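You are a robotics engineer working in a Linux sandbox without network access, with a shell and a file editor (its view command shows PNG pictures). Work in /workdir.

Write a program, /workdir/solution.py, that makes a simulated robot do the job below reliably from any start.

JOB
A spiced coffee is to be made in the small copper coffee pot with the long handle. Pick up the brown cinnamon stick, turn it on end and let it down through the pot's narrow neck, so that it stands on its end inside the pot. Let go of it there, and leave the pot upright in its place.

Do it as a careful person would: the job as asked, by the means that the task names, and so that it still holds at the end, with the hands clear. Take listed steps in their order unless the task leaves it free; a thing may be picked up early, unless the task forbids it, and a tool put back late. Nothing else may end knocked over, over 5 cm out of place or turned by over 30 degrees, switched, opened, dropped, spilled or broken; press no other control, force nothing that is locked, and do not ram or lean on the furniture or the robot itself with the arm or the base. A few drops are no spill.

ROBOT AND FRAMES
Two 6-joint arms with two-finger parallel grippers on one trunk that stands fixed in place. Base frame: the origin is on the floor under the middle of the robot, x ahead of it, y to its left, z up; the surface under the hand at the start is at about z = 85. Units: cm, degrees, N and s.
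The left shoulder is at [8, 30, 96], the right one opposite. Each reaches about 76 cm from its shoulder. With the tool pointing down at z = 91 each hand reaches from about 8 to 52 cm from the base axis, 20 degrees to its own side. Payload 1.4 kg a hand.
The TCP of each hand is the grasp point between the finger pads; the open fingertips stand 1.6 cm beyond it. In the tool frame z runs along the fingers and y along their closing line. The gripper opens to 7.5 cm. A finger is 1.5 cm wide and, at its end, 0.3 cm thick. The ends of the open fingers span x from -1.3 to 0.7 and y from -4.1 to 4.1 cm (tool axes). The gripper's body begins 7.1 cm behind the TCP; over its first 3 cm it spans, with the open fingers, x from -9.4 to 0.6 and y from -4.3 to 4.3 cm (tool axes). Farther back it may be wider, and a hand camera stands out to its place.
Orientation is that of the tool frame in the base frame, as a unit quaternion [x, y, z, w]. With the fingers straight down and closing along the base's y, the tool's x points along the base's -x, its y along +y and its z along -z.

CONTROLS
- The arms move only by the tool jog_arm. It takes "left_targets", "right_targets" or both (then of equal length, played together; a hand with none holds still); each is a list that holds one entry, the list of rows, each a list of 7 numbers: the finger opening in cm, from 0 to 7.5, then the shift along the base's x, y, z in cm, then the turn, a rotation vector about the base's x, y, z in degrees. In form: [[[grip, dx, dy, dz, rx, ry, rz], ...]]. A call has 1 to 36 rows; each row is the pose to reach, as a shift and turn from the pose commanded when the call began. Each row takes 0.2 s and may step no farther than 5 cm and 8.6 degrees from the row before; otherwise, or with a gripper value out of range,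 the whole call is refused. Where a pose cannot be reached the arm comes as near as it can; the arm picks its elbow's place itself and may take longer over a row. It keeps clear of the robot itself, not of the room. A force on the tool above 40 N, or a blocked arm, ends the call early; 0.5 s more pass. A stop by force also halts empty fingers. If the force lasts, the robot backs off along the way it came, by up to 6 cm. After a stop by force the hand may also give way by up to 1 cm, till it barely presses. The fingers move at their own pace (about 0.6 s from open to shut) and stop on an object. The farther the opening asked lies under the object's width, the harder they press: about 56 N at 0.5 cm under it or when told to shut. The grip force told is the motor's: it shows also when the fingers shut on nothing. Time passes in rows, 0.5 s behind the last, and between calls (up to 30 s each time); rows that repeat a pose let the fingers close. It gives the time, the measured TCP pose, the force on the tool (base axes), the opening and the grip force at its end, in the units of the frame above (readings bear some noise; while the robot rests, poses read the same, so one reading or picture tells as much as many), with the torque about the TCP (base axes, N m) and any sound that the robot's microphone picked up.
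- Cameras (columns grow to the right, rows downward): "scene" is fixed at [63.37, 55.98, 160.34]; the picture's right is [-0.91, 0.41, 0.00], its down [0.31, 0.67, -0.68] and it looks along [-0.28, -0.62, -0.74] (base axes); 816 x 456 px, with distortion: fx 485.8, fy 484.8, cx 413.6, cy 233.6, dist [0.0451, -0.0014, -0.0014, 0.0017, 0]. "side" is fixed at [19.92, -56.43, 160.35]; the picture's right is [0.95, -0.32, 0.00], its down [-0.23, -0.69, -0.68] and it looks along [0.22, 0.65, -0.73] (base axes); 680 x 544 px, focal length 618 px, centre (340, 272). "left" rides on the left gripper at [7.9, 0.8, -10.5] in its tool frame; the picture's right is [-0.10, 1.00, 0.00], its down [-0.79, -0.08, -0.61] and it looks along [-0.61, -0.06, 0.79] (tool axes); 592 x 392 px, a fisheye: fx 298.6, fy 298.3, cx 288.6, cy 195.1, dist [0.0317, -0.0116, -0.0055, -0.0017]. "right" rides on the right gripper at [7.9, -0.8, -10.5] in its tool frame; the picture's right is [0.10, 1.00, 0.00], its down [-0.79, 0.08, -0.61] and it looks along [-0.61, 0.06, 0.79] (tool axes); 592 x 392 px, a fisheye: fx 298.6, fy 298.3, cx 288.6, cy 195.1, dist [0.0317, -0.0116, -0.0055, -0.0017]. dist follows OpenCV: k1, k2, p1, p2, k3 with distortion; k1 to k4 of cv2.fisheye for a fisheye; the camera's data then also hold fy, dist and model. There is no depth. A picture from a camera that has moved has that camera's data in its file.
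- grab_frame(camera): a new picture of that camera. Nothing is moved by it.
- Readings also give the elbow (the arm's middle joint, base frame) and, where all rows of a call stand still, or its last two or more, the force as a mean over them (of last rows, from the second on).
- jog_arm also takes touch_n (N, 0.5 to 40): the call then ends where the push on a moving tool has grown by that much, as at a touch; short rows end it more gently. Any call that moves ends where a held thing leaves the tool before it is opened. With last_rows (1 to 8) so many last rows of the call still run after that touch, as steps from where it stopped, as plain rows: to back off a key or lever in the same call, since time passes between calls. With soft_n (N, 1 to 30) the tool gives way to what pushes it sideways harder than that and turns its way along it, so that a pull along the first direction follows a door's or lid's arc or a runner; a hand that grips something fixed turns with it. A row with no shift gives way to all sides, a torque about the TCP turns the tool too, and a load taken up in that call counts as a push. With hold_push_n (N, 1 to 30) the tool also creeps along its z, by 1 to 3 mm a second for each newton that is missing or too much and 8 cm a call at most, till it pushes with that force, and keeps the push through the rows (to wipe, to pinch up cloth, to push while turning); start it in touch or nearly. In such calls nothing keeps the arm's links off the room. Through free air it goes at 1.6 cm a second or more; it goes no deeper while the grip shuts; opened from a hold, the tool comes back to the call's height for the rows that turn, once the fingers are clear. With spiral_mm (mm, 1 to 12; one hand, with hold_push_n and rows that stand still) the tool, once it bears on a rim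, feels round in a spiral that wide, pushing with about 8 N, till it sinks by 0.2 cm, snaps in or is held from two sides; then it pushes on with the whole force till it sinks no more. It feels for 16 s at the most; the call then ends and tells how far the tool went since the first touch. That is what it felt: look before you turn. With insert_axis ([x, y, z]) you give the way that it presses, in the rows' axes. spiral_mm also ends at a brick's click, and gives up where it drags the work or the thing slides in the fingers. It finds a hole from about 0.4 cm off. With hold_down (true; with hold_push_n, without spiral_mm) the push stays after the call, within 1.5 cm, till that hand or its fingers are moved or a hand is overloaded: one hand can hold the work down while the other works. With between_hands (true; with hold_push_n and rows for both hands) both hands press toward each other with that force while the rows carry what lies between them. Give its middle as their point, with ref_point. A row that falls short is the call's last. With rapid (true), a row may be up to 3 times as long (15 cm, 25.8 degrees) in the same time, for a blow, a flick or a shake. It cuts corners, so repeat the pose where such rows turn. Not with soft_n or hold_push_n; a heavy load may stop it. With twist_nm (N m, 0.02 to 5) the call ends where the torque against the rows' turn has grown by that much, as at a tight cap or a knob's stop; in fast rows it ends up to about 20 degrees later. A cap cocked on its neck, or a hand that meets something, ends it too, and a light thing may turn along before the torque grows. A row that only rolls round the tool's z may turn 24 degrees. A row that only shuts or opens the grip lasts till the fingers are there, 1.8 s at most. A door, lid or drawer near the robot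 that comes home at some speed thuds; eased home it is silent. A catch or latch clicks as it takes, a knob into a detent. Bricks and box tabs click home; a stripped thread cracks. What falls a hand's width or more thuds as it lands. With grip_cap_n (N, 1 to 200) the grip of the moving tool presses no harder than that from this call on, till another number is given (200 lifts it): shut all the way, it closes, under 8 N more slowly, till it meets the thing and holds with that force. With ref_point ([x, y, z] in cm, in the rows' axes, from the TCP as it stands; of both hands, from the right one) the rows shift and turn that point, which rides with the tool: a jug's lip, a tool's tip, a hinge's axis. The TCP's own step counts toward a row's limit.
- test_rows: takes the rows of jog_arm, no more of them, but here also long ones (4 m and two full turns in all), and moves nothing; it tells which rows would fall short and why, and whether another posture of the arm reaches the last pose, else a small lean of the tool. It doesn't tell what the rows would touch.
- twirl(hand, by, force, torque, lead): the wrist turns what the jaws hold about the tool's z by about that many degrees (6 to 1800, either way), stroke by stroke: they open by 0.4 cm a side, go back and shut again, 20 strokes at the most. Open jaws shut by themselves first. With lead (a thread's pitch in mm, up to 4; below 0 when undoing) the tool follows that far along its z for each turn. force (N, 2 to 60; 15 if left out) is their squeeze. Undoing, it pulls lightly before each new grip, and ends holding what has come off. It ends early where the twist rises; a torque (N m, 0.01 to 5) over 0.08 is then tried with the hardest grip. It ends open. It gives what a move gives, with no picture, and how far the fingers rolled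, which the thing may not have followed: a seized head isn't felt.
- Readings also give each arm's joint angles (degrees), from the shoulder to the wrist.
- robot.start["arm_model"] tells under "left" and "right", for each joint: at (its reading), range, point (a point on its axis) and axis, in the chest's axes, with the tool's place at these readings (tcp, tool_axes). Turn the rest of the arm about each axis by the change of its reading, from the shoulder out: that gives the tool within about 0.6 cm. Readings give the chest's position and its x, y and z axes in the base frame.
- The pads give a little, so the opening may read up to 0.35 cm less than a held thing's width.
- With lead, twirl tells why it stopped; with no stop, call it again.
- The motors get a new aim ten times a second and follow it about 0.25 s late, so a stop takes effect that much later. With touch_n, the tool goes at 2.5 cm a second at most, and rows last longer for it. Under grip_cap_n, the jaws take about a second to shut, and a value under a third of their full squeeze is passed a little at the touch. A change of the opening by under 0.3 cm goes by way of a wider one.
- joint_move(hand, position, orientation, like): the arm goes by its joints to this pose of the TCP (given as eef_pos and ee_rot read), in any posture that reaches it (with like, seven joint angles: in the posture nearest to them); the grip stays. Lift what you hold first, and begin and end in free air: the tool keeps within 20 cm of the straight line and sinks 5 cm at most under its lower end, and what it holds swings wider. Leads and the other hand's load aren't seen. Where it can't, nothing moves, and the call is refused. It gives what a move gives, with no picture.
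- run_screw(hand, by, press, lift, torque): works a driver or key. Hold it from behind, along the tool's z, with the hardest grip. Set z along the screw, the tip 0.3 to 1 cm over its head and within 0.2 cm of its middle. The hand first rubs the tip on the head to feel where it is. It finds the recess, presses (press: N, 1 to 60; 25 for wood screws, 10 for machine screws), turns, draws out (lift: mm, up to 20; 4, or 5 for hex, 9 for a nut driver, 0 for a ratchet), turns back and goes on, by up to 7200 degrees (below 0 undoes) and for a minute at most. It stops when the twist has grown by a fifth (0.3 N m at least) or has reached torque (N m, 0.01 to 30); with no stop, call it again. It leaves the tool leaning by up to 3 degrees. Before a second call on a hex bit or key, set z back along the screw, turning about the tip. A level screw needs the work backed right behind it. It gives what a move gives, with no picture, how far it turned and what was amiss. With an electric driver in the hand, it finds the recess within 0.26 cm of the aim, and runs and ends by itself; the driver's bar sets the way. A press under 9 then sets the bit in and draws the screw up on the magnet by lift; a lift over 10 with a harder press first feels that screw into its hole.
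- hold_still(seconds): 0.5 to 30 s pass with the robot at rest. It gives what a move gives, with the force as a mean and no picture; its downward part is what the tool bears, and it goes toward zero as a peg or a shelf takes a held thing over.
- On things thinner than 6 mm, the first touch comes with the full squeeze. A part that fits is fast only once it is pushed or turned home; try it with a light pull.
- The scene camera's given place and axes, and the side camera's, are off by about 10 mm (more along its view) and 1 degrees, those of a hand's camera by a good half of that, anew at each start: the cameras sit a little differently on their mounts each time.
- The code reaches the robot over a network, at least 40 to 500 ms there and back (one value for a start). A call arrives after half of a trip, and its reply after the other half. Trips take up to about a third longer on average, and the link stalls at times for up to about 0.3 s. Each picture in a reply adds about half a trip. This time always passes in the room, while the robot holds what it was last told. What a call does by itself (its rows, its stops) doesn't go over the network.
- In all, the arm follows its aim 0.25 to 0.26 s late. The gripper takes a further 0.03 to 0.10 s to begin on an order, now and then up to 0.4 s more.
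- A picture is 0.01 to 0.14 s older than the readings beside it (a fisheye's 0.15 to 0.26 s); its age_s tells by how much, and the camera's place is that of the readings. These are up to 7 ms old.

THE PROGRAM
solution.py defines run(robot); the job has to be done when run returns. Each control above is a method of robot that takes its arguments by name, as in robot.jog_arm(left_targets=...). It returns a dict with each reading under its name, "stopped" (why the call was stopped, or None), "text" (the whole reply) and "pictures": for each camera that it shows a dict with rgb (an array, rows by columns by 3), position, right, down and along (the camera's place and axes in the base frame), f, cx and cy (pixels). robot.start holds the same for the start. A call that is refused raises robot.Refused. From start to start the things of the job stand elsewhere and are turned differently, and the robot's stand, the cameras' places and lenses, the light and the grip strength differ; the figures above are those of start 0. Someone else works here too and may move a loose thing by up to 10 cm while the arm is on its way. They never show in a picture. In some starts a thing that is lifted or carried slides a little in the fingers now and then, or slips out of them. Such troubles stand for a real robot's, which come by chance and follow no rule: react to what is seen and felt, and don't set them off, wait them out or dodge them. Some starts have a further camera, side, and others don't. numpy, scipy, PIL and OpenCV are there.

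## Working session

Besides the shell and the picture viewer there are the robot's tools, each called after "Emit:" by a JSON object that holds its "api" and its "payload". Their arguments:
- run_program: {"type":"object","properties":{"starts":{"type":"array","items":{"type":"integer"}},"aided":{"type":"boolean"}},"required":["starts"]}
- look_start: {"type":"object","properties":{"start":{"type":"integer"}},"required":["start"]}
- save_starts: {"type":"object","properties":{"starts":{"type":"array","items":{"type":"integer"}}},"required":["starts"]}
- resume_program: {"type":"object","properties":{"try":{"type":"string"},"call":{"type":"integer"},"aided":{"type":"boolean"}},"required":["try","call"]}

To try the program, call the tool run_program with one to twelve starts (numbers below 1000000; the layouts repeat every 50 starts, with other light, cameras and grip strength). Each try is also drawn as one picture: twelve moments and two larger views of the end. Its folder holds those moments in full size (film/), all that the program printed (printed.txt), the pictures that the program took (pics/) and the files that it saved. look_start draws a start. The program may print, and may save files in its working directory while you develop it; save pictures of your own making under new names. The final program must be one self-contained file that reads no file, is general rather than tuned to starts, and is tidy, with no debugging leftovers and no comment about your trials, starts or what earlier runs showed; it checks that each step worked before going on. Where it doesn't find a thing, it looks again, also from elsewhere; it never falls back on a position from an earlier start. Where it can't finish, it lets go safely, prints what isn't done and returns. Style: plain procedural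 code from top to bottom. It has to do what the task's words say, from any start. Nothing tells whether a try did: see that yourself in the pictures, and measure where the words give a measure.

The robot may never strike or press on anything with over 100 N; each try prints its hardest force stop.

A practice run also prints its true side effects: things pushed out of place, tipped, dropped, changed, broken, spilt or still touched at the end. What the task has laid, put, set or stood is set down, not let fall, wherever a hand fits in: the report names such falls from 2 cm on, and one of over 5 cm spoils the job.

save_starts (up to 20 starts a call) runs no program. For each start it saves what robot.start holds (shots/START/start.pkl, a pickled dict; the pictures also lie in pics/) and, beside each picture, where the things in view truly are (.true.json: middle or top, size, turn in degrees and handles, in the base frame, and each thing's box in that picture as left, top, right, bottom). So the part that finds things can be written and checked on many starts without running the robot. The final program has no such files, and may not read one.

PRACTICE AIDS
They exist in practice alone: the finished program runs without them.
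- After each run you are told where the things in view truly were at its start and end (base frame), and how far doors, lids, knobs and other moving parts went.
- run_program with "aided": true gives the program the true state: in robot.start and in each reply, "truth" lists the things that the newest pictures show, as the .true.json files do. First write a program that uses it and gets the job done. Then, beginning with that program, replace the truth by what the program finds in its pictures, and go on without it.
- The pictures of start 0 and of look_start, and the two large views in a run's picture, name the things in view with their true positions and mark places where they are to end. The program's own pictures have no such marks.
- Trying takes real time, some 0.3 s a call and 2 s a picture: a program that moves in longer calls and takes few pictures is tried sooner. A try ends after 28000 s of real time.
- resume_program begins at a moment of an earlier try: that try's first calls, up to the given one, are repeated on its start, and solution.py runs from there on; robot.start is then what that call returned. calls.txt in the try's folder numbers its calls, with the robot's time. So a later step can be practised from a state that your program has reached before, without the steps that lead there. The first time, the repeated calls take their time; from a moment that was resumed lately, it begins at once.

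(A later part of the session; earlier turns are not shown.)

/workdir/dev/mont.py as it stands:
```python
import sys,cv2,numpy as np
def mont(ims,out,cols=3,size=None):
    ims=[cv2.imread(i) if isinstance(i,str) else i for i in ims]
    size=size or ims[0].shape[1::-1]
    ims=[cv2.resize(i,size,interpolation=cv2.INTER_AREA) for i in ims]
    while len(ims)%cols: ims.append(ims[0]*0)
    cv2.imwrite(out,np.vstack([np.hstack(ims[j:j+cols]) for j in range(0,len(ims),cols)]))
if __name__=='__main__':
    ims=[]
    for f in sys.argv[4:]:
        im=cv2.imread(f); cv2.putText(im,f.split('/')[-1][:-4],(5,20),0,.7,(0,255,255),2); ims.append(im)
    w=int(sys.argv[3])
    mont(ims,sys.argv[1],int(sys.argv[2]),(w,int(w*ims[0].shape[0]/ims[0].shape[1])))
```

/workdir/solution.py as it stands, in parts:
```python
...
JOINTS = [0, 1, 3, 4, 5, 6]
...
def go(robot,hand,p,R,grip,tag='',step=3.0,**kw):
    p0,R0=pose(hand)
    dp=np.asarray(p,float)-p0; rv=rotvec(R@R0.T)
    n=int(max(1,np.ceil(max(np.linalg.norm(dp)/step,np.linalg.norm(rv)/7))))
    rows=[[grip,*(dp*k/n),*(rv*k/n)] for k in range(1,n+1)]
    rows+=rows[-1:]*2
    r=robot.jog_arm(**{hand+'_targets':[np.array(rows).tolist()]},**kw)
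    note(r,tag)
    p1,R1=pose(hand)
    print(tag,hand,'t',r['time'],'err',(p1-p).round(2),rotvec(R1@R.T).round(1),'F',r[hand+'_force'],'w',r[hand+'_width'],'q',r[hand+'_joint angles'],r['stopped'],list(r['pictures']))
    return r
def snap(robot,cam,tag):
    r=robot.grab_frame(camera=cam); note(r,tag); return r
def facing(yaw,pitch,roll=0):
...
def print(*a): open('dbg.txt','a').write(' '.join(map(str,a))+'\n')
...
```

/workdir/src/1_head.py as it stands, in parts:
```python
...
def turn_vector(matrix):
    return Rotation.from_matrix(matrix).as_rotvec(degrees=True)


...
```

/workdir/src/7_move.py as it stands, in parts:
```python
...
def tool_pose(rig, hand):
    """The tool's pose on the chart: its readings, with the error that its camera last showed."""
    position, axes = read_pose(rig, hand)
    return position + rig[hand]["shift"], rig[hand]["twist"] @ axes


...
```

```bash
cd /workdir && cat src/8_steps.py; ls dev runs; cat dev/tools.py; cat dev/t1.py; nproc; free -g
```

```text
# ---------------------------------------------------------------- the steps of the job

def go_to_lookout(rig, hand, x, y, z, yaw, pitch):
    """Takes the empty hand to a high pose, given for the left hand and mirrored for the right one."""
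    side = HANDS[hand]
    travel(rig, hand, posture_for(rig, hand, np.array([x, side * y, z]), facing(side * yaw, pitch)), TALLEST)
    if rig[hand]["opening"] != OPEN:
        set_opening(rig, hand, OPEN)


def calibrate_mount(rig, hand):
    """Finds how the camera sits on the hand, from the dark fingertips against the wall."""
    for lookout in WALL_LOOKOUTS:
        go_to_lookout(rig, hand, *lookout)
        pic, (position, axes) = grab(rig, hand), read_pose(rig, hand)
        pic["at"], pic["axes"] = axes.T @ (pic["at"] - position), axes.T @ pic["axes"]
        fits = [fit_outline([(pic, -pic["rgb"][..., 0], 20)], finger_outline, [*depth * pic["axes"][:, 2], 0, 0, 0],
                            [2, 2, 2, 0.6, 0.6, 0.6], (1.5, 1.0, 0.6, 0.3, 0.2, 0.1)) for depth in (0, -1.2, 1.2)]
        x, share = max(fits, key=lambda fit: fit[1])
        if share > 0.7:
            rig[hand]["mount"] = turn(x[3:]).T @ (pic["at"] - x[:3]), turn(x[3:]).T @ pic["axes"]
            return
    raise RuntimeError("the " + hand + " camera does not show its fingers clearly")


def survey(rig, lookouts):
    """Charts the counter anew, parks the hands and finds the pot. Returns the lying stick and the pictures."""
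    pics = []
    for hand in sorted(HANDS, key=lambda hand: read_pose(rig, hand)[0][2]):
        for lookout in [*lookouts, PARKED]:
            go_to_lookout(rig, hand, *lookout)
            rig[hand].update(shift=np.zeros(3), twist=np.eye(3))
            if lookout is not PARKED:
                pics.append(grab(rig, hand))
    parked = {camera: grab(rig, camera) for camera in rig["cameras"]}
    pics += parked.values()
    rig["chart"] = make_chart(pics)
    for camera, pic in parked.items():
        if camera in HANDS:
            learn_error(rig, camera, pic)
        else:
            rig["fixed"][camera] = pic["at"], pic["axes"]
    pot = find_pot(pics)
    if pot is None:
        raise RuntimeError("the pot is not seen standing upright")
    stick = find_lying_stick(pics, pot)
    rig["pot"] = pot
    rig["room"], rig["border"] = map_obstacles(pics, pot, stick)
    return stick, pics


def pot_moved(rig, pics):
    """Updates the pot's place where the pictures show it, and tells whether it has been moved."""
    old, new = rig["pot"], find_pot(pics)
    if new is not None:
        rig["pot"] = new
    return new is not None and length(new["foot"] - old["foot"]) > 1


def pick_up(rig, grip):
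    """Grips the lying stick and lifts it a little. Returns its pose in the tool frame."""
    hand, axes = grip["hand"], grip["axes"]
    away = turn(heading(grip["angle"]) * grip["roll"]) @ UP
    rig[hand]["opening"] = 3.2
    goal = posture_for(rig, hand, grip["position"], axes)
    travel(rig, hand, raised(rig[hand], goal, TALLEST), TALLEST)
    for height in (4, None):
        pics = look_all(rig, hand)
        moved = pot_moved(rig, pics)
        stick = find_lying_stick(pics, rig["pot"], near=grip["middle"])
        if moved or stick is None or length(stick["middle"] - grip["middle"]) > 1.5:
            raise RuntimeError("things are no longer where they were")
        skew = (bearing(stick["along"]) - grip["angle"] + 90) % 180 - 90
        if abs(skew) > 10:
            raise RuntimeError("the stick has been turned")
        position = stick["middle"] + turn(skew * UP) @ (grip["position"] - grip["middle"])
        axes = turn(skew * UP) @ grip["axes"]
        if height:
            follow(rig, hand, [raised(rig[hand], posture_for(rig, hand, position, axes), height)], step=2)

    settle(rig, hand, position + 1.6 * away, axes, 0.25)
    look(rig, hand)
    rig[hand]["opening"] = 2.8 - abs(grip["roll"]) / 50
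    settle(rig, hand, position + 0.6 * away, axes, 0.2)
    settle(rig, hand, position, axes, 0.15, tries=3)
    set_opening(rig, hand, 0)
    position, axes = tool_pose(rig, hand)
    held = {"middle": axes.T @ (stick["middle"] - position) * [1, 0, 1],
            "along": unit(axes.T @ heading(grip["angle"] + skew) * [1, 0, 1])}
    rig["taken"] = dict(grip, position=position, axes=axes), held
    if holding(rig, hand):
        follow(rig, hand, [raised(rig[hand], joint_angles(rig, hand), 2, held)], step=0.8)
    if not holding(rig, hand):
        raise RuntimeError("the fingers did not get hold of the stick")
    return held


def lay_down(rig, grip, held):
    """Lays the held stick on the counter and lets go of it."""
    hand, position, axes = grip["hand"], grip["position"], grip["axes"]
    travel(rig, hand, raised(rig[hand], posture_for(rig, hand, position, axes), 3, held), 3, held)
    look(rig, hand)
    settle(rig, hand, position + 0.8 * UP, axes, 0.4)
    settle(rig, hand, position, axes, 0.15, tries=3)
    set_opening(rig, hand, 1.7)
    set_opening(rig, hand, 2.8)
    settle(rig, hand, position + 2 * turn(heading(grip["angle"]) * grip["roll"]) @ UP, axes, 1)


def sight_pot(rig, hand, pic):
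    """Corrects the hand's place by the pot in its own picture; tells whether the pot is seen there."""
    x, share = fit_outline([(pic, warmth(pic), 0.25)], lambda x, pic: pot_outline(rig["pot"]["foot"] + x, pic),
                           np.zeros(3), [0.2, 0.2, 0.1], (0.8, 0.4, 0.2, 0.1))
    if share > 0.25:
        pic["at"] = pic["at"] - x
        learn_error(rig, hand, pic)
    return share > 0.25


def check_held(rig, hand, pics, held):
    """Measures again how the stick sits in the fingers, and plans the way down for that."""
    held = find_held_stick(pics, rig["pot"], tool_pose(rig, hand), held) if holding(rig, hand) else None
    if held is None:
        raise RuntimeError("the stick is not seen in the fingers")
    axes, cost = plan_lowering(rig, hand, held)
    if not np.isfinite(cost):
        raise RuntimeError("the stick cannot be let down as it is held")
    return held, axes


def stand_in_pot(rig, hand, held):
    """Turns the held stick on end, lets it down to the pot's floor, lets go and withdraws."""
    axes, _ = plan_lowering(rig, hand, held)
    for _ in range(3):
        # Beside the pot and tipped forward, the hand's camera has both the stick and the pot in view.
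        ahead, left = heading(bearing(axes[:, 2])), heading(bearing(axes[:, 2]) + 90)
        aside = -7 * left if left @ heading(rig["pot"]["handle"]) > 0 else 7 * left
        tipped = turn(20 * left) @ axes
        spot = rig["pot"]["foot"] + aside + (TALLEST + 0.5) * UP - tipped @ lower_end(held)
        inward = heading(bearing(rig[hand]["point"][0] - spot))
        spots = spot + np.outer(np.arange(6, 30), inward)
        q, margin = inverse(rig[hand], *as_read(rig[hand], spots, np.array([tipped] * len(spots))))
        travel(rig, hand, q[np.argmax(np.minimum(margin, 4))], TALLEST, held)
        pics = look_all(rig, hand)
        moved = pot_moved(rig, pics)
        held, axes = check_held(rig, hand, pics, held)
        if not moved:
            break

    def aim(height):
        """Tool position with the stick's end at that height and its line through the middle of the neck."""
        down = axes @ held["along"]
        end = rig["pot"]["foot"] + NECK_HEIGHT * UP + down * (height - NECK_HEIGHT) / down[2]
        return end - axes @ lower_end(held)

    travel(rig, hand, posture_for(rig, hand, aim(RIM_HEIGHT + 2.2), axes, lower_end(held)), TALLEST, held)
    pics = look_all(rig, hand)
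    if pot_moved(rig, pics[1:]) or not sight_pot(rig, hand, pics[0]):
        raise RuntimeError("the pot is not under the stick")
    held, _ = check_held(rig, hand, pics, held)
    settle(rig, hand, aim(RIM_HEIGHT + 0.8), axes, 0.25, lower_end(held))
    settle(rig, hand, aim(4), axes, 0.35, lower_end(held))
    settle(rig, hand, aim(1.5), axes, 0.25, lower_end(held))
    sight_pot(rig, hand, look(rig, hand))
    settle(rig, hand, aim(POT_FLOOR), axes, 0.2, lower_end(held), tries=3)
    look_all(rig, hand)
    set_opening(rig, hand, 1.9)
    look_all(rig, hand)
    settle(rig, hand, aim(POT_FLOOR + 4), axes, 1, tries=1)


def run(robot):
    rig = {"robot": robot, "reply": robot.start, "cameras": list(robot.start["pictures"]), "fixed": {}}
    for hand in HANDS:
        rig[hand] = dict(read_arm(robot.start, hand), shift=np.zeros(3), twist=np.eye(3), opening=OPEN)
    for hand in HANDS:
        position, axes = read_pose(rig, hand)
        follow(rig, hand, [posture_for(rig, hand, position + rise * UP, axes) for rise in (5, 10)])
        calibrate_mount(rig, hand)
    for attempt in range(5):
        try:
            stick, pics = survey(rig, [NEAR])
            if stick is None:
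                print("no stick lying")
                return
            grip, better = plan_grip(rig, stick)
            held = pick_up(rig, grip)
            if better is None:
                stand_in_pot(rig, grip["hand"], held)
            else:
                lay_down(rig, better, held)
        except RuntimeError as trouble:
            print(trouble)
            if any(holding(rig, hand) for hand in HANDS):
                lay_down(rig, *rig["taken"])
dev:
base.py
ex_common.py
keep.pkl
loc.py
mont.py
reach.py
t1.py
t2.py
tools.py

runs:
003_start0
004_start6
005_start6
006_start51
006_start54
006_start58
006_start61
006_start68
006_start71
006_start73
006_start76
import sys; sys.path.insert(0,'dev')
from mont import mont
import pickle,time,json,glob
np.set_printoptions(precision=2,suppress=True,linewidth=200)
def section(p,o,a,b,ra,rb,s=40,gam=.5):
    A,B=np.meshgrid(np.arange(ra[0],ra[1],1/s),np.arange(rb[1],rb[0],-1/s))
    u=project(p,o+A[...,None]*a+B[...,None]*b).astype(np.float32)
    im=cv2.remap(p['rgb'],u,None,cv2.INTER_CUBIC)[...,::-1]; im=np.ascontiguousarray((255*(im/255)**gam).astype(np.uint8))
    for x in range(ra[0],ra[1]):
        for y in range(rb[0],rb[1]): cv2.circle(im,((x-ra[0])*s,(rb[1]-y)*s),3 if x%5==0 and y%5==0 else 1,(0,255,0) if x*y else (0,0,255),-1)
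    return im
def truth_of(i):
    th={}
    for f in glob.glob(f'shots/{i%50}/pics/*.true.json'):
        for t in json.load(open(f))['things']: th[t['name']]=t
    return th
import glob
exec(''.join(open(f).read() for f in sorted(glob.glob('src/*.py')))+open('dev/tools.py').read())
s=pickle.load(open('shots/7/start.pkl','rb'))
for h in HANDS:
    arm=read_arm(s,h); q=np.random.default_rng(0).uniform([-60,0,30,-20,30,-110],[60,80,120,85,150,110],(500,6))
    p,R=forward(arm,q); print(np.abs(inverse(arm,p,R)[0]-q).max(0), forward(arm,np.array(s[h+'_joint angles'])[JOINTS])[0]-s[h+'_eef_pos'])
keep={}
fmt=lambda g: None if g is None else (g['hand'],g['middle'][:2].round().tolist(),*[round(float(g[k]),1) for k in ('angle','roll','slant','shift','cost')])
for f in sorted(glob.glob('runs/006*/log.pkl')):
    L=pickle.load(open(f,'rb')); n=int(f.split('start')[1].split('/')[0]); th=truth_of(n)
    pics=[prepare(p) for t,r in L for c,p in r['pictures'].items() if t in('near','park') and c!='side']
    ch=make_chart(pics)
    pot=find_pot(pics); st=find_lying_stick(pics,pot); room,border=map_obstacles(pics,pot,st)
    keep[n]=(pics,ch,pot,st,room,border)
    P=th['copper coffee pot'];S=th['cinnamon stick']
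    rig=dict(pot=pot,room=room,border=border)
    for h in HANDS: rig[h]=dict(read_arm(L[0][1],h),shift=np.zeros(3),twist=np.eye(3))
    t1=time.process_time();g,l=plan_grip(rig,st)
    print(n,round(time.process_time()-t1,1),(pot['foot']-P['centre']+5.1*heading(P['yaw']))[:2],(pot['handle']-P['yaw']+180)%360-180,(st['middle']-S['centre'])[:2],round((bearing(st['along'])-S['yaw']+90)%180-90,1),fmt(g),fmt(l))
pickle.dump(keep,open('dev/keep.pkl','wb'))
2
               total        used        free      shared  buff/cache   available
Mem:               3           0           3           0           0           3
Swap:              0           0           0
```

```bash
cd /workdir && cat > dev/log.py <<'EOF'


# ---- development logging
import pickle as _pk, time as _tm, traceback as _tb, copy as _cp
np.set_printoptions(precision=2, suppress=True, linewidth=220)
_S = {"depth": 0, "t": 0, "calls": 0, "truth": {}, "snap": []}
_F = open("dbg.txt", "w")
def _w(*a):
    print("%6.1f %3d" % (_S["t"], _S["calls"]), "  " * _S["depth"], *a, file=_F, flush=True)
def _fmt(v):
    if isinstance(v, dict):
        if "robot" in v: return ""
        if "rgb" in v: return "pic"
        return "{" + " ".join("%s=%s" % (k, _fmt(x)) for k, x in v.items()) + "}"
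    if isinstance(v, np.ndarray):
        if v.shape == (3, 3): return "z" + str(v[:, 2]) + "y" + str(v[:, 1])
        return str(v) if v.size < 10 else "arr"
    if isinstance(v, (list, tuple)): return "(" + ",".join(_fmt(x) for x in v[:8]) + ")"
    if isinstance(v, float): return "%.2f" % v
    return str(v)
def _slim(v):
    if isinstance(v, dict):
        return {k: (x.astype(np.uint8) if k in ("rgb", "bare") else tuple(c.astype(np.float16) for c in x) if k == "chart" else x.astype(np.float16) if k == "room" else _slim(x)) for k, x in v.items() if k not in ("robot", "pictures", "text")}
    if isinstance(v, (list, tuple)): return type(v)(_slim(x) for x in v)
    return _cp.deepcopy(v)
def _wrap(name, snap=False, quiet=False):
    if name not in globals(): return
    f = globals()[name]
    def g(*a, **k):
        if not quiet: _w(">", name, *[_fmt(x) for x in a], _fmt(k) if k else "")
        if snap:
            _pk.dump((_slim(a), _slim(k), _S["truth"]), open("snap_%03d_%s.pkl" % (_S["calls"], name), "wb"))
        _S["depth"] += 1
        try:
            r = f(*a, **k)
        except Exception as e:
            _w("!", name, repr(e)); raise
        finally:
            _S["depth"] -= 1
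        if name == "learn_error":
            arm = a[0][a[1]]; _w("err", a[1], arm["shift"], turn_vector(arm["twist"]), "tool", _fmt(tool_pose(a[0], a[1])))
        elif r is not None or quiet: _w("<", name, _fmt(r))
        return r
    globals()[name] = g
for _n in "calibrate_mount survey pick_up lay_down stand_in_pot settle travel let_go put_back".split(): _wrap(_n)
for _n in "plan_grip check_held sight_pot find_standing_stick".split(): _wrap(_n, snap=True)
for _n in "find_pot find_lying_stick".split(): _wrap(_n, snap=True, quiet=True)
for _n in "learn_error place_on_chart find_held_stick".split(): _wrap(_n, quiet=True)
class _Proxy:
    def __init__(s, r): s._r = r
    def __getattr__(s, n):
        v = getattr(s._r, n)
        if n in ("start", "Refused"): return v
        def g(**k):
            r = v(**k); _S["calls"] += 1
            _S["t"] = r.get("time", _S["t"])
            tr = r.get("truth")
            if tr:
                for t in (tr["things"] if isinstance(tr, dict) else tr):
                    if t["name"] in ("cinnamon stick", "copper coffee pot"):
                        d = {k: t[k] for k in t if k in ("centre", "top", "size", "yaw", "tilt")}
                        if _S["truth"].get(t["name"]) != d: _w("TRUE", t["name"], d)
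                        _S["truth"] = dict(_S["truth"], **{t["name"]: d})
            if n == "grab_frame": _w("grab", k["camera"])
            if n == "jog_arm":
                for h in HANDS:
                    if h + "_targets" in k:
                        rows = k[h + "_targets"][0]
                        _w("jog", h, len(rows), np.array(rows[-1]), "->", r[h + "_eef_pos"], "F", r[h + "_force"], "w", r[h + "_width"], r[h + "_finger_force"], "q", np.array(r[h + "_joint angles"])[JOINTS], r["stopped"] or "",
                           *[(x, r[x]) for x in r if not x.startswith(("left_", "right_", "chest")) and x not in ("time", "stopped", "text", "pictures", "truth")])
            return r
        return g
_run = run
def run(robot):
    try:
        _run(_Proxy(robot))
    except Exception:
        _w(_tb.format_exc()); raise
    _w("end")
EOF
cat > build.sh <<'EOF'
#!/bin/sh
cd /workdir
cat src/*.py > solution.py
if [ "$1" != final ]; then cat dev/log.py >> solution.py; fi
python3 -m py_compile solution.py && wc -l solution.py
EOF
chmod +x build.sh; ./build.sh; df -h /workdir | tail -1; python3 -c "
import json;print(json.dumps(json.load(open('shots/0/pics/000_scene.true.json')))[:1500])"
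```

```text
1082 solution.py
/dev/vda        252G  2.0G   80G   3% /
{"time_s": 0.0, "things": [{"name": "cinnamon stick", "centre": [55.9, 21.4, 85.6], "size": [8.0, 1.2, 1.2], "yaw": -71.0, "tilt": 0, "foot_top_z": [85.0, 86.2], "box": [349, 375, 382, 411]}, {"name": "copper coffee pot", "centre": [48.0, -6.4, 90.4], "size": [16.6, 6.4, 10.7], "yaw": -116.0, "tilt": 0, "foot_top_z": [85.0, 95.7], "handles": [[46.0, -10.5, 93.7]], "box": [330, 192, 366, 291]}, {"name": "brass mortar", "centre": [72.0, 30.0, 89.6], "size": [11.2, 10.7, 9.2], "yaw": -180.0, "tilt": 0, "foot_top_z": [85.0, 94.2], "box": [223, 431, 309, 467]}, {"name": "coffee cup", "centre": [69.2, -17.0, 87.5], "size": [7.4, 5.8, 5.1], "yaw": -180.0, "tilt": 0, "foot_top_z": [85.0, 90.1], "box": [208, 231, 249, 265]}, {"name": "wick snuffer", "centre": [71.5, -45.1, 86.2], "size": [8.1, 3.1, 2.5], "yaw": 10.0, "tilt": 0, "foot_top_z": [85.0, 87.5], "handles": [[73.4, -44.7, 87.0]], "box": [180, 163, 219, 179]}, {"name": "spirit burner", "centre": [73.2, -37.0, 89.7], "size": [11.2, 11.6, 9.5], "yaw": -90.0, "tilt": 0, "foot_top_z": [85.0, 94.5], "box": [155, 152, 225, 217]}, {"name": "brass pestle", "centre": [74.7, 11.0, 86.7], "size": [18.0, 3.6, 3.6], "yaw": -90.0, "tilt": 22, "foot_top_z": [84.3, 89.0], "handles": [[74.7, 10.0, 86.7]], "box": [211, 333, 255, 438]}, {"name": "nut cracker", "centre": [73.0, 55.0, 88.4], "size": [26.0, 8.0, 6.8], "yaw": -90.0, "tilt": 0, "foot_top_z": [85.0, 91.8]}, {"name": "cutlery chest second drawer", "centre": [62.4, 13.3, 56.2], "handles
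```

Emit:
{"api": "run_program", "payload": {"starts": [0], "aided": true}}

```text
start 0: the program ran to its end; ended at 272 s after 128 calls; force stops 0; side effects: none; picture: runs/007_start0/film.png
truly, at the start (base frame, cm): cinnamon stick middle [55.9, 21.4, 85.6], turned -71.0 degrees; copper coffee pot middle [48.0, -6.4, 90.4], turned -116.0 degrees; brass mortar middle [72.0, 30.0, 89.6], turned -180.0 degrees; coffee cup middle [69.2, -17.0, 87.5], turned -180.0 degrees; wick snuffer middle [71.5, -45.1, 86.2], turned 10.0 degrees; spirit burner middle [73.2, -37.0, 89.7], turned -90.0 degrees; brass pestle middle [74.7, 11.0, 86.7], turned -90.0 degrees; nut cracker middle [73.0, 55.0, 88.4], turned -90.0 degrees; cutlery chest second drawer middle [62.4, 13.3, 56.2], slid to 0.0 (shut 0.0, open 35.9)
truly, at the end (base frame, cm): cinnamon stick middle [50.5, -2.9, 89.2], turned 88.0 degrees; copper coffee pot middle [48.1, -6.3, 90.4], turned -117.0 degrees; nut cracker middle [73.0, 55.0, 88.4], turned -90.0 degrees; cracker lever middle [73.0, 64.1, 101.8], turned to -80.0 degrees (shut -80.0, open 0.0); brass mortar middle [72.0, 30.0, 89.6], turned -180.0 degrees; garlic clove middle [88.0, 36.7, 86.1], turned 180.0 degrees; garlic clove middle [88.0, 34.9, 86.1], turned 180.0 degrees; saucer middle [88.0, 35.0, 85.8], turned -180.0 degrees; garlic clove middle [88.0, 33.1, 86.1], turned 180.0 degrees; walnut middle [92.8, 55.0, 87.0], turned -91.0 degrees; bowl middle [95.0, 55.0, 87.9], turned 180.0 degrees; walnut middle [96.2, 53.0, 87.0], turned 30.0 degrees; walnut middle [96.1, 56.9, 87.0], turned 150.0 degrees; brass weight middle [85.0, 19.0, 86.3], turned -90.0 degrees; plastic jug middle [104.0, 41.5, 92.5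], turned -90.0 degrees; brass pestle middle [74.7, 11.0, 86.7], turned -90.0 degrees
truly, parts that move: cutlery chest second drawer slides from 0 (shut) to 359 (open) mm: 0 at the start, 0 to 0 on the way, 0 at the end; crockery cupboard left drawer slides from 0 (shut) to 359 (open) mm: 0 at the start, 0 to 0 on the way, 0 at the end; cutlery chest top drawer slides from 0 (shut) to 359 (open) mm: 0 at the start, 0 to 0 on the way, 0 at the end; cracker lever turns from -80 (shut) to 0 (open) degrees: -80 at the start, -80 to -80 on the way, -80 at the end
things are no longer where they were
things are no longer where they were
things are no longer where they were
things are no longer where they were
```

View /workdir/runs/007_start0/film.png

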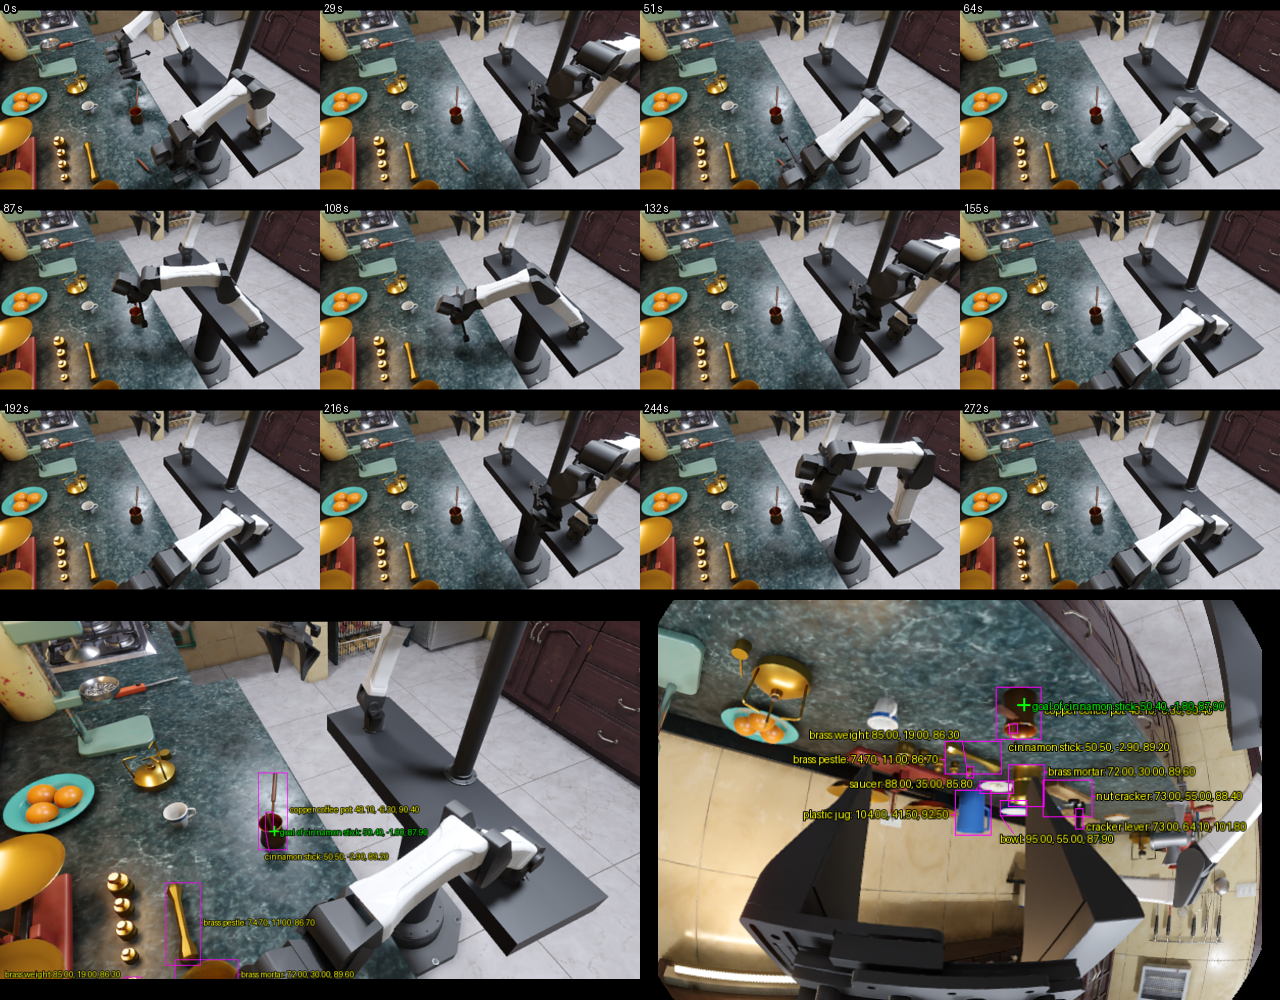

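```bash
cd /workdir && cut -c1-260 runs/007_start0/dbg.txt | head -120; ls runs/007_start0
```

```text
   2.4   1  TRUE cinnamon stick {'centre': [55.9, 21.4, 85.6], 'size': [8.0, 1.2, 1.2], 'yaw': -71.0, 'tilt': 0}
   2.4   1  TRUE copper coffee pot {'centre': [48.0, -6.4, 90.4], 'size': [16.6, 6.4, 10.7], 'yaw': -116.0, 'tilt': 0}
   2.4   1  jog left 8 [ 7.5  -0.04 -0.03 10.   -0.04  0.07  0.02] -> [39.64, 29.92, 98.01] F [0.0, 0.7, -2.4] w 7.5 0.0 q [ 0.4 25.  74.  81.7 90.5 -0.3]  ("left joints allow a turn about the tool's z of", [120.0, -120.0])
   2.4   1  > calibrate_mount  left 
   2.4   1    > travel  left [  3.17 -35.6  115.03  40.74  84.09  -3.43] 12 
   6.5   2      jog left 16 [  7.5   -5.59  -2.94  13.97  -6.11 -60.46  -8.67] -> [34.13, 27.22, 112.54] F [0.4, 0.6, 1.7] w 7.5 0.1 q [  2.5 -35.3 114.   41.   83.7  -3.5]  ("left joints allow a turn about the tool's z of", [120.0, -130.0])
   6.5   3    grab left
   9.8   4  jog right 8 [ 7.5  -0.01  0.02 10.02  0.05 -0.03  0.  ] -> [39.6, -30.3, 97.98] F [-0.9, -0.3, -1.5] w 7.5 0.1 q [-0.3 25.  74.1 81.6 90.5 -0.3]  ("right joints allow a turn about the tool's z of", [120.0, -120.0])
   9.8   4  > calibrate_mount  right 
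   9.8   4    > travel  right [  3.16 -35.6  115.04  40.74  84.07  -3.43] 12 
  13.9   5      jog right 16 [  7.5   -5.6    3.35  14.01   5.75 -60.5    9.31] -> [34.14, -27.04, 112.36] F [0.4, 0.6, 1.4] w 7.5 0.2 q [  3.  -35.4 114.4  40.8  84.   -3.2]  ("right joints allow a turn about the tool's z of", [130.0, -120.0])
  13.9   6    grab right
  13.9   6  > survey  ((38,17,106,-22,22)) 
  13.9   6    > travel  right [22.12  7.91 77.85 72.24 90.04  0.11] 12 
  17.8   7      jog right 11 [  7.5    3.9   10.03  -6.36 -10.71  36.94  11.81] -> [37.94, -17.03, 106.1] F [-2.6, -2.7, -2.0] w 7.5 0.1 q [21.9  6.8 79.2 71.  89.6 -0.3]  ("right joints allow a turn about the tool's z of", [120.0, -120.0])
  17.8   8    grab right
  17.8   8    > travel  right [-11.84 -15.61  89.48  76.29  62.03 -39.25] 12 
  21.7   9      jog right 12 [  7.5   -5.96 -12.95   5.94   7.95 -15.06  12.54] -> [32.33, -29.99, 112.15] F [1.8, 0.8, 1.9] w 7.5 0.0 q [-11.1 -14.9  88.5  76.3  63.2 -38.7]  ("right joints allow a turn about the tool's z of", [170.0, -80.0])
  21.7   9    > travel  left [22.12  7.91 77.86 72.23 90.05  0.11] 12 
  25.1  10      jog left 12 [  7.5    3.88 -10.22  -6.46  10.59  36.99 -11.86] -> [37.92, 16.86, 106.18] F [-3.2, 1.4, -2.3] w 7.5 0.0 q [22.   7.2 78.4 71.6 89.3 -0.1]  ("left joints allow a turn about the tool's z of", [120.0, -120.0])
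  25.1  11    grab left
  25.1  11    > travel  left [-11.84 -15.62  89.49  76.27  62.04 -39.24] 12 
  29.2  12      jog left 13 [  7.5   -5.94  13.11   5.81  -7.74 -15.41 -12.45] -> [32.34, 29.94, 111.96] F [2.1, 0.3, 1.6] w 7.5 0.0 q [-10.8 -15.3  89.4  75.5  63.5 -38.1]  ("left joints allow a turn about the tool's z of", [80.0, -170.0])
  29.2  13    grab scene
  29.2  14    grab right
  29.2  15    grab left
  29.2  16    grab side
  29.2  16    err right [ 0.06  0.7  -0.5 ] [-1.41 -0.32  1.29] tool ([ 32.37 -29.3  111.63],z[ 0.52  0.35 -0.78]y[-0.59  0.81 -0.03])
  29.2  16    err left [ 0.3  -0.38 -0.63] [-0.84  1.45  1.33] tool ([ 32.64  29.56 111.33],z[ 0.52 -0.35 -0.78]y[ 0.55  0.84 -0.02])
  29.2  16    < find_pot {foot=[50.36 -1.67 85.  ] handle=242.00}
  29.2  16    < find_lying_stick {middle=[56.06 21.16 85.6 ] along=[-0.3   0.95  0.  ]}
  29.2  16  < survey ({middle=[56.06 21.16 85.6 ] along=[-0.3   0.95  0.  ]},(pic,pic,pic,pic,pic,pic))
  29.2  16  > plan_grip  {middle=[56.06 21.16 85.6 ] along=[-0.3   0.95  0.  ]} 
  29.2  16  < plan_grip ({hand=left position=[55.28 23.63 86.67] axes=z[ 0.15 -0.48 -0.87]y[-0.95 -0.3   0.  ] middle=[56.06 21.16 85.6 ] angle=287.47 roll=0.00 slant=30.00 shift=-2.20 cost=6.14},None)
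  29.2  16  > pick_up  {hand=left position=[55.28 23.63 86.67] axes=z[ 0.15 -0.48 -0.87]y[-0.95 -0.3   0.  ] middle=[56.06 21.16 85.6 ] angle=287.47 roll=0.00 slant=30.00 shift=-2.20 cost=6.14} 
  29.2  16    > travel  left [ -6.9   29.7   76.25  51.74  61.06 100.57] 12 
  44.7  17      jog left 33 [  3.2   23.3   -5.85 -12.04 -65.5   58.88 108.16] -> [55.25, 24.17, 99.97] F [-4.1, -0.2, -0.7] w 3.23 0.2 q [ -6.9  28.4  77.9  51.   61.6 100.3]  ("left joints allow a turn about the tool's z of", [220.0, -10.0])
  44.7  18    grab left
  44.7  18    < place_on_chart True
  44.7  18    err left [ 0.29  0.05 -0.61] [-0.21  2.43  1.32] tool ([55.54 24.22 99.36],z[ 0.37 -0.43 -0.83]y[-0.92 -0.29 -0.26])
  44.7  19    grab scene
  44.7  20    grab right
  44.7  20    < place_on_chart True
  44.7  20    err right [ 0.05  0.71 -0.48] [-1.48 -0.4   1.19] tool ([ 32.33 -29.31 111.62],z[ 0.52  0.35 -0.78]y[-0.59  0.81 -0.03])
  44.7  21    grab side
  44.7  21    < find_pot {foot=[50.42 -1.61 85.  ] handle=244.00}
  44.7  21    < find_lying_stick {middle=[56.04 21.22 85.6 ] along=[-0.3   0.95  0.  ]}
  51.5  22    jog left 9 [ 3.2   0.32 -0.45 -8.66 -2.55  9.9  -0.08] -> [55.71, 23.78, 91.56] F [-3.1, 0.2, -0.1] w 3.23 0.1 q [ -6.7  39.3  77.9  49.4  60.5 101.3]  ("left joints allow a turn about the tool's z of", [220.0, -10.0])
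  51.5  23    grab left
  51.5  23    < place_on_chart True
  51.5  23    err left [ 0.28  0.06 -0.44] [0.04 2.35 1.38] tool ([55.99 23.84 91.12],z[ 0.23 -0.46 -0.86]y[-0.95 -0.3  -0.09])
  51.5  24    grab scene
  51.5  25    grab right
  51.5  25    < place_on_chart True
  51.5  25    err right [ 0.06  0.7  -0.48] [-1.37 -0.35  1.2 ] tool ([ 32.31 -29.32 111.62],z[ 0.52  0.35 -0.78]y[-0.59  0.81 -0.03])
  51.5  26    grab side
  51.5  26    < find_pot {foot=[50.41 -1.61 85.  ] handle=244.00}
  51.5  26    < find_lying_stick {middle=[56.03 21.2  85.6 ] along=[-0.31  0.95  0.  ]}
  51.5  26    > settle  left [55.23 23.67 88.27] z[ 0.15 -0.48 -0.87]y[-0.95 -0.31  0.  ] 0.25 
  58.2  27      jog left 8 [ 3.2  -0.77 -0.22 -2.82 -1.    5.37  0.02] -> [54.94, 23.51, 88.59] F [-5.5, -0.3, -0.3] w 3.23 0.0 q [ -6.6  43.4  77.1  51.6  60.1 101.5]  ("left joints allow a turn about the tool's z of", [230.0, -10.0])
  58.2  27    < settle [-0.   -0.09 -0.12]
  58.2  28    grab left
  58.2  28    < place_on_chart True
  58.2  28    err left [ 0.29  0.06 -0.37] [0.13 2.44 1.18] tool ([55.23 23.57 88.22],z[ 0.15 -0.48 -0.87]y[-0.95 -0.31  0.  ])
  58.2  28    > settle  left [55.23 23.67 87.27] z[ 0.15 -0.48 -0.87]y[-0.95 -0.31  0.  ] 0.20 
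  60.7  29      jog left 4 [ 2.8   0.02  0.05 -0.9  -0.02 -0.22  0.21] -> [55.2, 23.57, 88.13] F [-0.6, 0.6, 1.9] w 2.83 0.1 q [ -6.6  43.8  77.5  50.1  60.1 101.5]  ("left joints allow a turn about the tool's z of", [230.0, -10.0])
  62.4  30      jog left 4 [ 2.8  -0.24  0.02 -0.49 -0.11  0.47  0.21] -> [54.92, 23.59, 87.52] F [0.2, -0.1, 1.1] w 2.83 0.0 q [ -6.7  44.1  78.4  49.5  60.1 101.5]  ("left joints allow a turn about the tool's z of", [230.0, -10.0])
  62.4  30    < settle [-0.02 -0.02 -0.12]
  62.4  30    > settle  left [55.23 23.67 86.67] z[ 0.15 -0.48 -0.87]y[-0.95 -0.31  0.  ] 0.15 {tries=3}
  64.0  31      jog left 3 [ 2.8   0.01 -0.04 -0.45 -0.04 -0.12  0.11] -> [54.86, 23.48, 87.15] F [-1.6, 0.7, 2.1] w 2.83 0.1 q [ -6.6  44.1  79.3  48.5  60.1 101.6]  ("left joints allow a turn about the tool's z of", [230.0, -10.0])
  65.5  32      jog left 3 [ 2.8   0.11  0.06 -0.08 -0.03 -0.07  0.12] -> [54.87, 23.55, 86.97] F [-2.3, 0.0, 0.8] w 2.82 0.1 q [ -6.6  44.3  79.4  48.2  60.  101.9]  ("left joints allow a turn about the tool's z of", [230.0, -10.0])
  65.5  32    < settle [-0.07 -0.06 -0.07]
  67.5  33    TRUE cinnamon stick {'centre': [56.0, 21.4, 85.6], 'size': [8.0, 1.2, 1.2], 'yaw': -72.0, 'tilt': 0}
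  67.5  33    jog left 5 [0. 0. 0. 0. 0. 0. 0.] -> [55.03, 23.58, 87.0] F [-0.3, 0.1, 1.5] w 0.98 56.2 q [ -6.7  44.3  79.5  47.7  60.  101.9]  ("left joints allow a turn about the tool's z of", [230.0, -10.0])
  69.9  34    TRUE cinnamon stick {'centre': [56.0, 21.4, 86.5], 'size': [8.0, 1.2, 1.2], 'yaw': -72.0, 'tilt': 1}
  69.9  34    jog left 7 [ 0.    0.41  0.05  2.42  0.35 -2.98  0.  ] -> [55.1, 23.62, 88.03] F [3.3, 0.4, -1.4] w 0.98 56.0 q [ -6.7  43.   79.4  48.2  59.9 101.9]  ("left joints allow a turn about the tool's z of", [230.0, -10.0])
  69.9  34  < pick_up {middle=[1.67 0.   2.17] along=[0.87 0.   0.5 ]}
  69.9  34  > stand_in_pot  left {middle=[1.67 0.   2.17] along=[0.87 0.   0.5 ]} 
  69.9  34    > travel  left [ 27.18  38.63  39.9   82.65  59.86 -60.09] 12 {middle=[1.67 0.   2.17] along=[0.87 0.   0.5 ]} 
  78.0  35      TRUE cinnamon stick {'centre': [45.8, 8.4, 101.9], 'size': [8.0, 1.2, 1.2], 'yaw': 160.0, 'tilt': 62}
  78.0  35      jog left 36 [   0.     -8.58  -15.     15.67   23.21  -79.27 -126.33] -> [46.67, 8.53, 104.76] F [-2.2, 0.4, -0.8] w 0.98 55.5 q [ 18.9  37.9  41.5  79.7  58.9 -22.2]  ("left joints allow a turn about the tool's z of", [90.0, -140.0])
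  81.0  36      TRUE cinnamon stick {'centre': [45.7, 4.9, 102.5], 'size': [8.0, 1.2, 1.2], 'yaw': 95.0, 'tilt': 64}
  81.0  36      jog left 16 [  0.    -1.11  -4.53   0.54   4.02 -20.1  -39.36] -> [45.75, 4.49, 105.65] F [-1.2, 0.5, -3.2] w 0.98 56.5 q [ 26.3  41.5  31.6  87.   59.6 -56.5]  ('left hand out of reach, approached as far as the arm can', 'row 10 (row 10: joint
  81.0  37    grab left
  81.0  37    < place_on_chart True
  81.0  37    err left [ 0.14  0.36 -0.69] [1.05 1.78 1.65] tool ([ 45.89   4.85 104.96],z[ 0.03 -0.57 -0.82]y[ 1.    0.07 -0.01])
  81.0  38    grab scene
  81.0  39    grab right
  81.0  39    < place_on_chart True
  81.0  39    err right [ 0.07  0.69 -0.49] [-1.34 -0.31  1.17] tool ([ 32.27 -29.34 111.59],z[ 0.52  0.35 -0.78]y[-0.59  0.81 -0.03])
  81.0  40    grab side
  81.0  40    < find_pot {foot=[50.36 -1.55 85.  ] handle=244.00}
  81.0  40    > check_held  left (pic,pic,pic,pic) {middle=[1.67 0.   2.17] along=[0.87 0.   0.5 ]} 
  81.0  40      < find_held_stick {middle=[1.53 0.02 2.07] along=[0.89 0.   0.46]}
  81.0  40    < check_held ({middle=[1.53 0.02 2.07] along=[0.89 0.   0.46]},z[-0.01 -0.84 -0.54]y[ 1.   -0.01  0.  ])
  81.0  40    > travel  left [ 24.16  41.71  52.98  52.7   38.53 -52.84] 12 {middle=[1.53 0.02 2.07] along=[0.89 0.   0.46]} 
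  87.5  41      TRUE cinnamon stick {'centre': [49.7, -2.4, 98.7], 'size': [8.0, 1.2, 1.2], 'yaw': 82.0, 'tilt': 87}
  87.5  41      jog left 10 [  0.     4.43  -6.18  -4.63 -22.55  -0.6   -4.72] -> [49.79, -1.58, 101.84] F [-3.4, 0.5, 0.6] w 0.98 56.2 q [ 24.4  40.5  53.   53.8  39.1 -53.7]  ("left joints allow a turn about the tool's z of", [60.0, -180.0])
  87.5  42    grab left
  87.5  42    < place_on_chart True
  87.5  42    err left [-0.03  0.19 -0.76] [1.2  2.56 0.91] tool ([ 49.76  -1.39 101.08],z[-0.02 -0.84 -0.55]y[ 1.   -0.03  0.01])
  87.5  43    grab scene
  87.5  44    grab right
  87.5  44    < place_on_chart True
  87.5  44    err right [ 0.06  0.69 -0.48] [-1.4  -0.44  1.13] tool ([ 32.26 -29.34 111.6 ],z[ 0.52  0.35 -0.78]y[-0.59  0.81 -0.03])
  87.5  45    grab side
  87.5  45    < find_pot {foot=[50.27 -1.6  85.  ] handle=52.00}
  87.5  45    > sight_pot  left pic 
  87.5  45      err left [-0.15  0.19 -0.69] [1.2  2.56 0.91] tool ([ 49.64  -1.39 101.15],z[-0.02 -0.84 -0.55]y[ 1.   -0.03  0.01])
  87.5  45    < sight_pot True
  87.5  45    > check_held  left (pic,pic,pic,pic) {middle=[1.53 0.02 2.07] along=[0.89 0.   0.46]} 
  87.5  45      < find_held_stick {middle=[ 1.6  -0.02  2.42] along=[ 0.82 -0.    0.58]}
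  87.5  45    < check_held ({middle=[ 1.6  -0.02  2.42] along=[ 0.82 -0.    0.58]},z[ 0.8   0.28 -0.53]y[-0.33  0.94  0.  ])
  87.5  45    > settle  left [50.32 -0.14 99.15] z[-0.01 -0.84 -0.54]y[ 1.   -0.01  0.  ] 0.25 [ 4.87 -0.03  4.73] 
  93.2  46      TRUE cinnamon stick {'centre': [50.4, -1.2, 96.0], 'size': [8.0, 1.2, 1.2], 'yaw': 106.0, 'tilt': 87}
  93.2  46      jog left 7 [ 0.    0.69  1.25 -1.94 -0.58  0.24  1.12] -> [50.53, -0.37, 99.1] F [4.3, -1.7, 1.9] w 0.98 55.6 q [ 22.7  40.5  59.   49.   38.3 -54. ]  ("left joints allow a turn about the tool's z of", [60.0, -180.0])
  94.9  47      TRUE cinnamon stick {'centre': [50.4, -1.2, 95.8], 'size': [8.0, 1.2, 1.2], 'yaw': 103.0, 'tilt': 87}
  94.9  47      jog left 4 [ 0.   -0.05  0.05  0.73 -0.42 -0.88  0.  ] -> [50.57, -0.32, 99.01] F [6.1, -1.7, 1.1] w 0.98 56.2 q [ 22.6  40.2  59.8  48.2  38.3 -54. ]  ("left joints allow a turn about the tool's z of", [60.0, -180.0])
  96.6  48      TRUE cinnamon stick {'centre': [50.3, -1.1, 96.9], 'size': [8.0, 1.2, 1.2], 'yaw': 88.0, 'tilt': 87}
  96.6  48      jog left 4 [ 0.   -0.11 -0.03  0.82 -0.31 -0.61 -0.1 ] -> [50.43, -0.26, 100.04] F [4.1, -1.3, 1.3] w 0.98 56.2 q [ 22.6  39.1  59.7  48.6  38.1 -54.1]  ("left joints allow a turn about the tool's z of", [60.0, -180.0])
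calls.txt
dbg.txt
film
film.png
pics
printed.txt
snap_016_find_lying_stick.pkl
snap_016_find_pot.pkl
snap_016_plan_grip.pkl
snap_021_find_lying_stick.pkl
snap_021_find_pot.pkl
snap_026_find_lying_stick.pkl
snap_026_find_pot.pkl
snap_040_check_held.pkl
snap_040_find_pot.pkl
snap_045_check_held.pkl
snap_045_find_pot.pkl
snap_045_sight_pot.pkl
snap_053_sight_pot.pkl
snap_075_find_lying_stick.pkl
snap_075_find_pot.pkl
snap_075_plan_grip.pkl
snap_080_find_lying_stick.pkl
snap_080_find_pot.pkl
snap_091_find_lying_stick.pkl
snap_091_find_pot.pkl
snap_091_plan_grip.pkl
snap_096_find_lying_stick.pkl
snap_096_find_pot.pkl
snap_107_find_lying_stick.pkl
snap_107_find_pot.pkl
snap_107_plan_grip.pkl
snap_112_find_lying_stick.pkl
snap_112_find_pot.pkl
snap_123_find_lying_stick.pkl
snap_123_find_pot.pkl
snap_123_plan_grip.pkl
snap_128_find_lying_stick.pkl
snap_128_find_pot.pkl
solution.py
```

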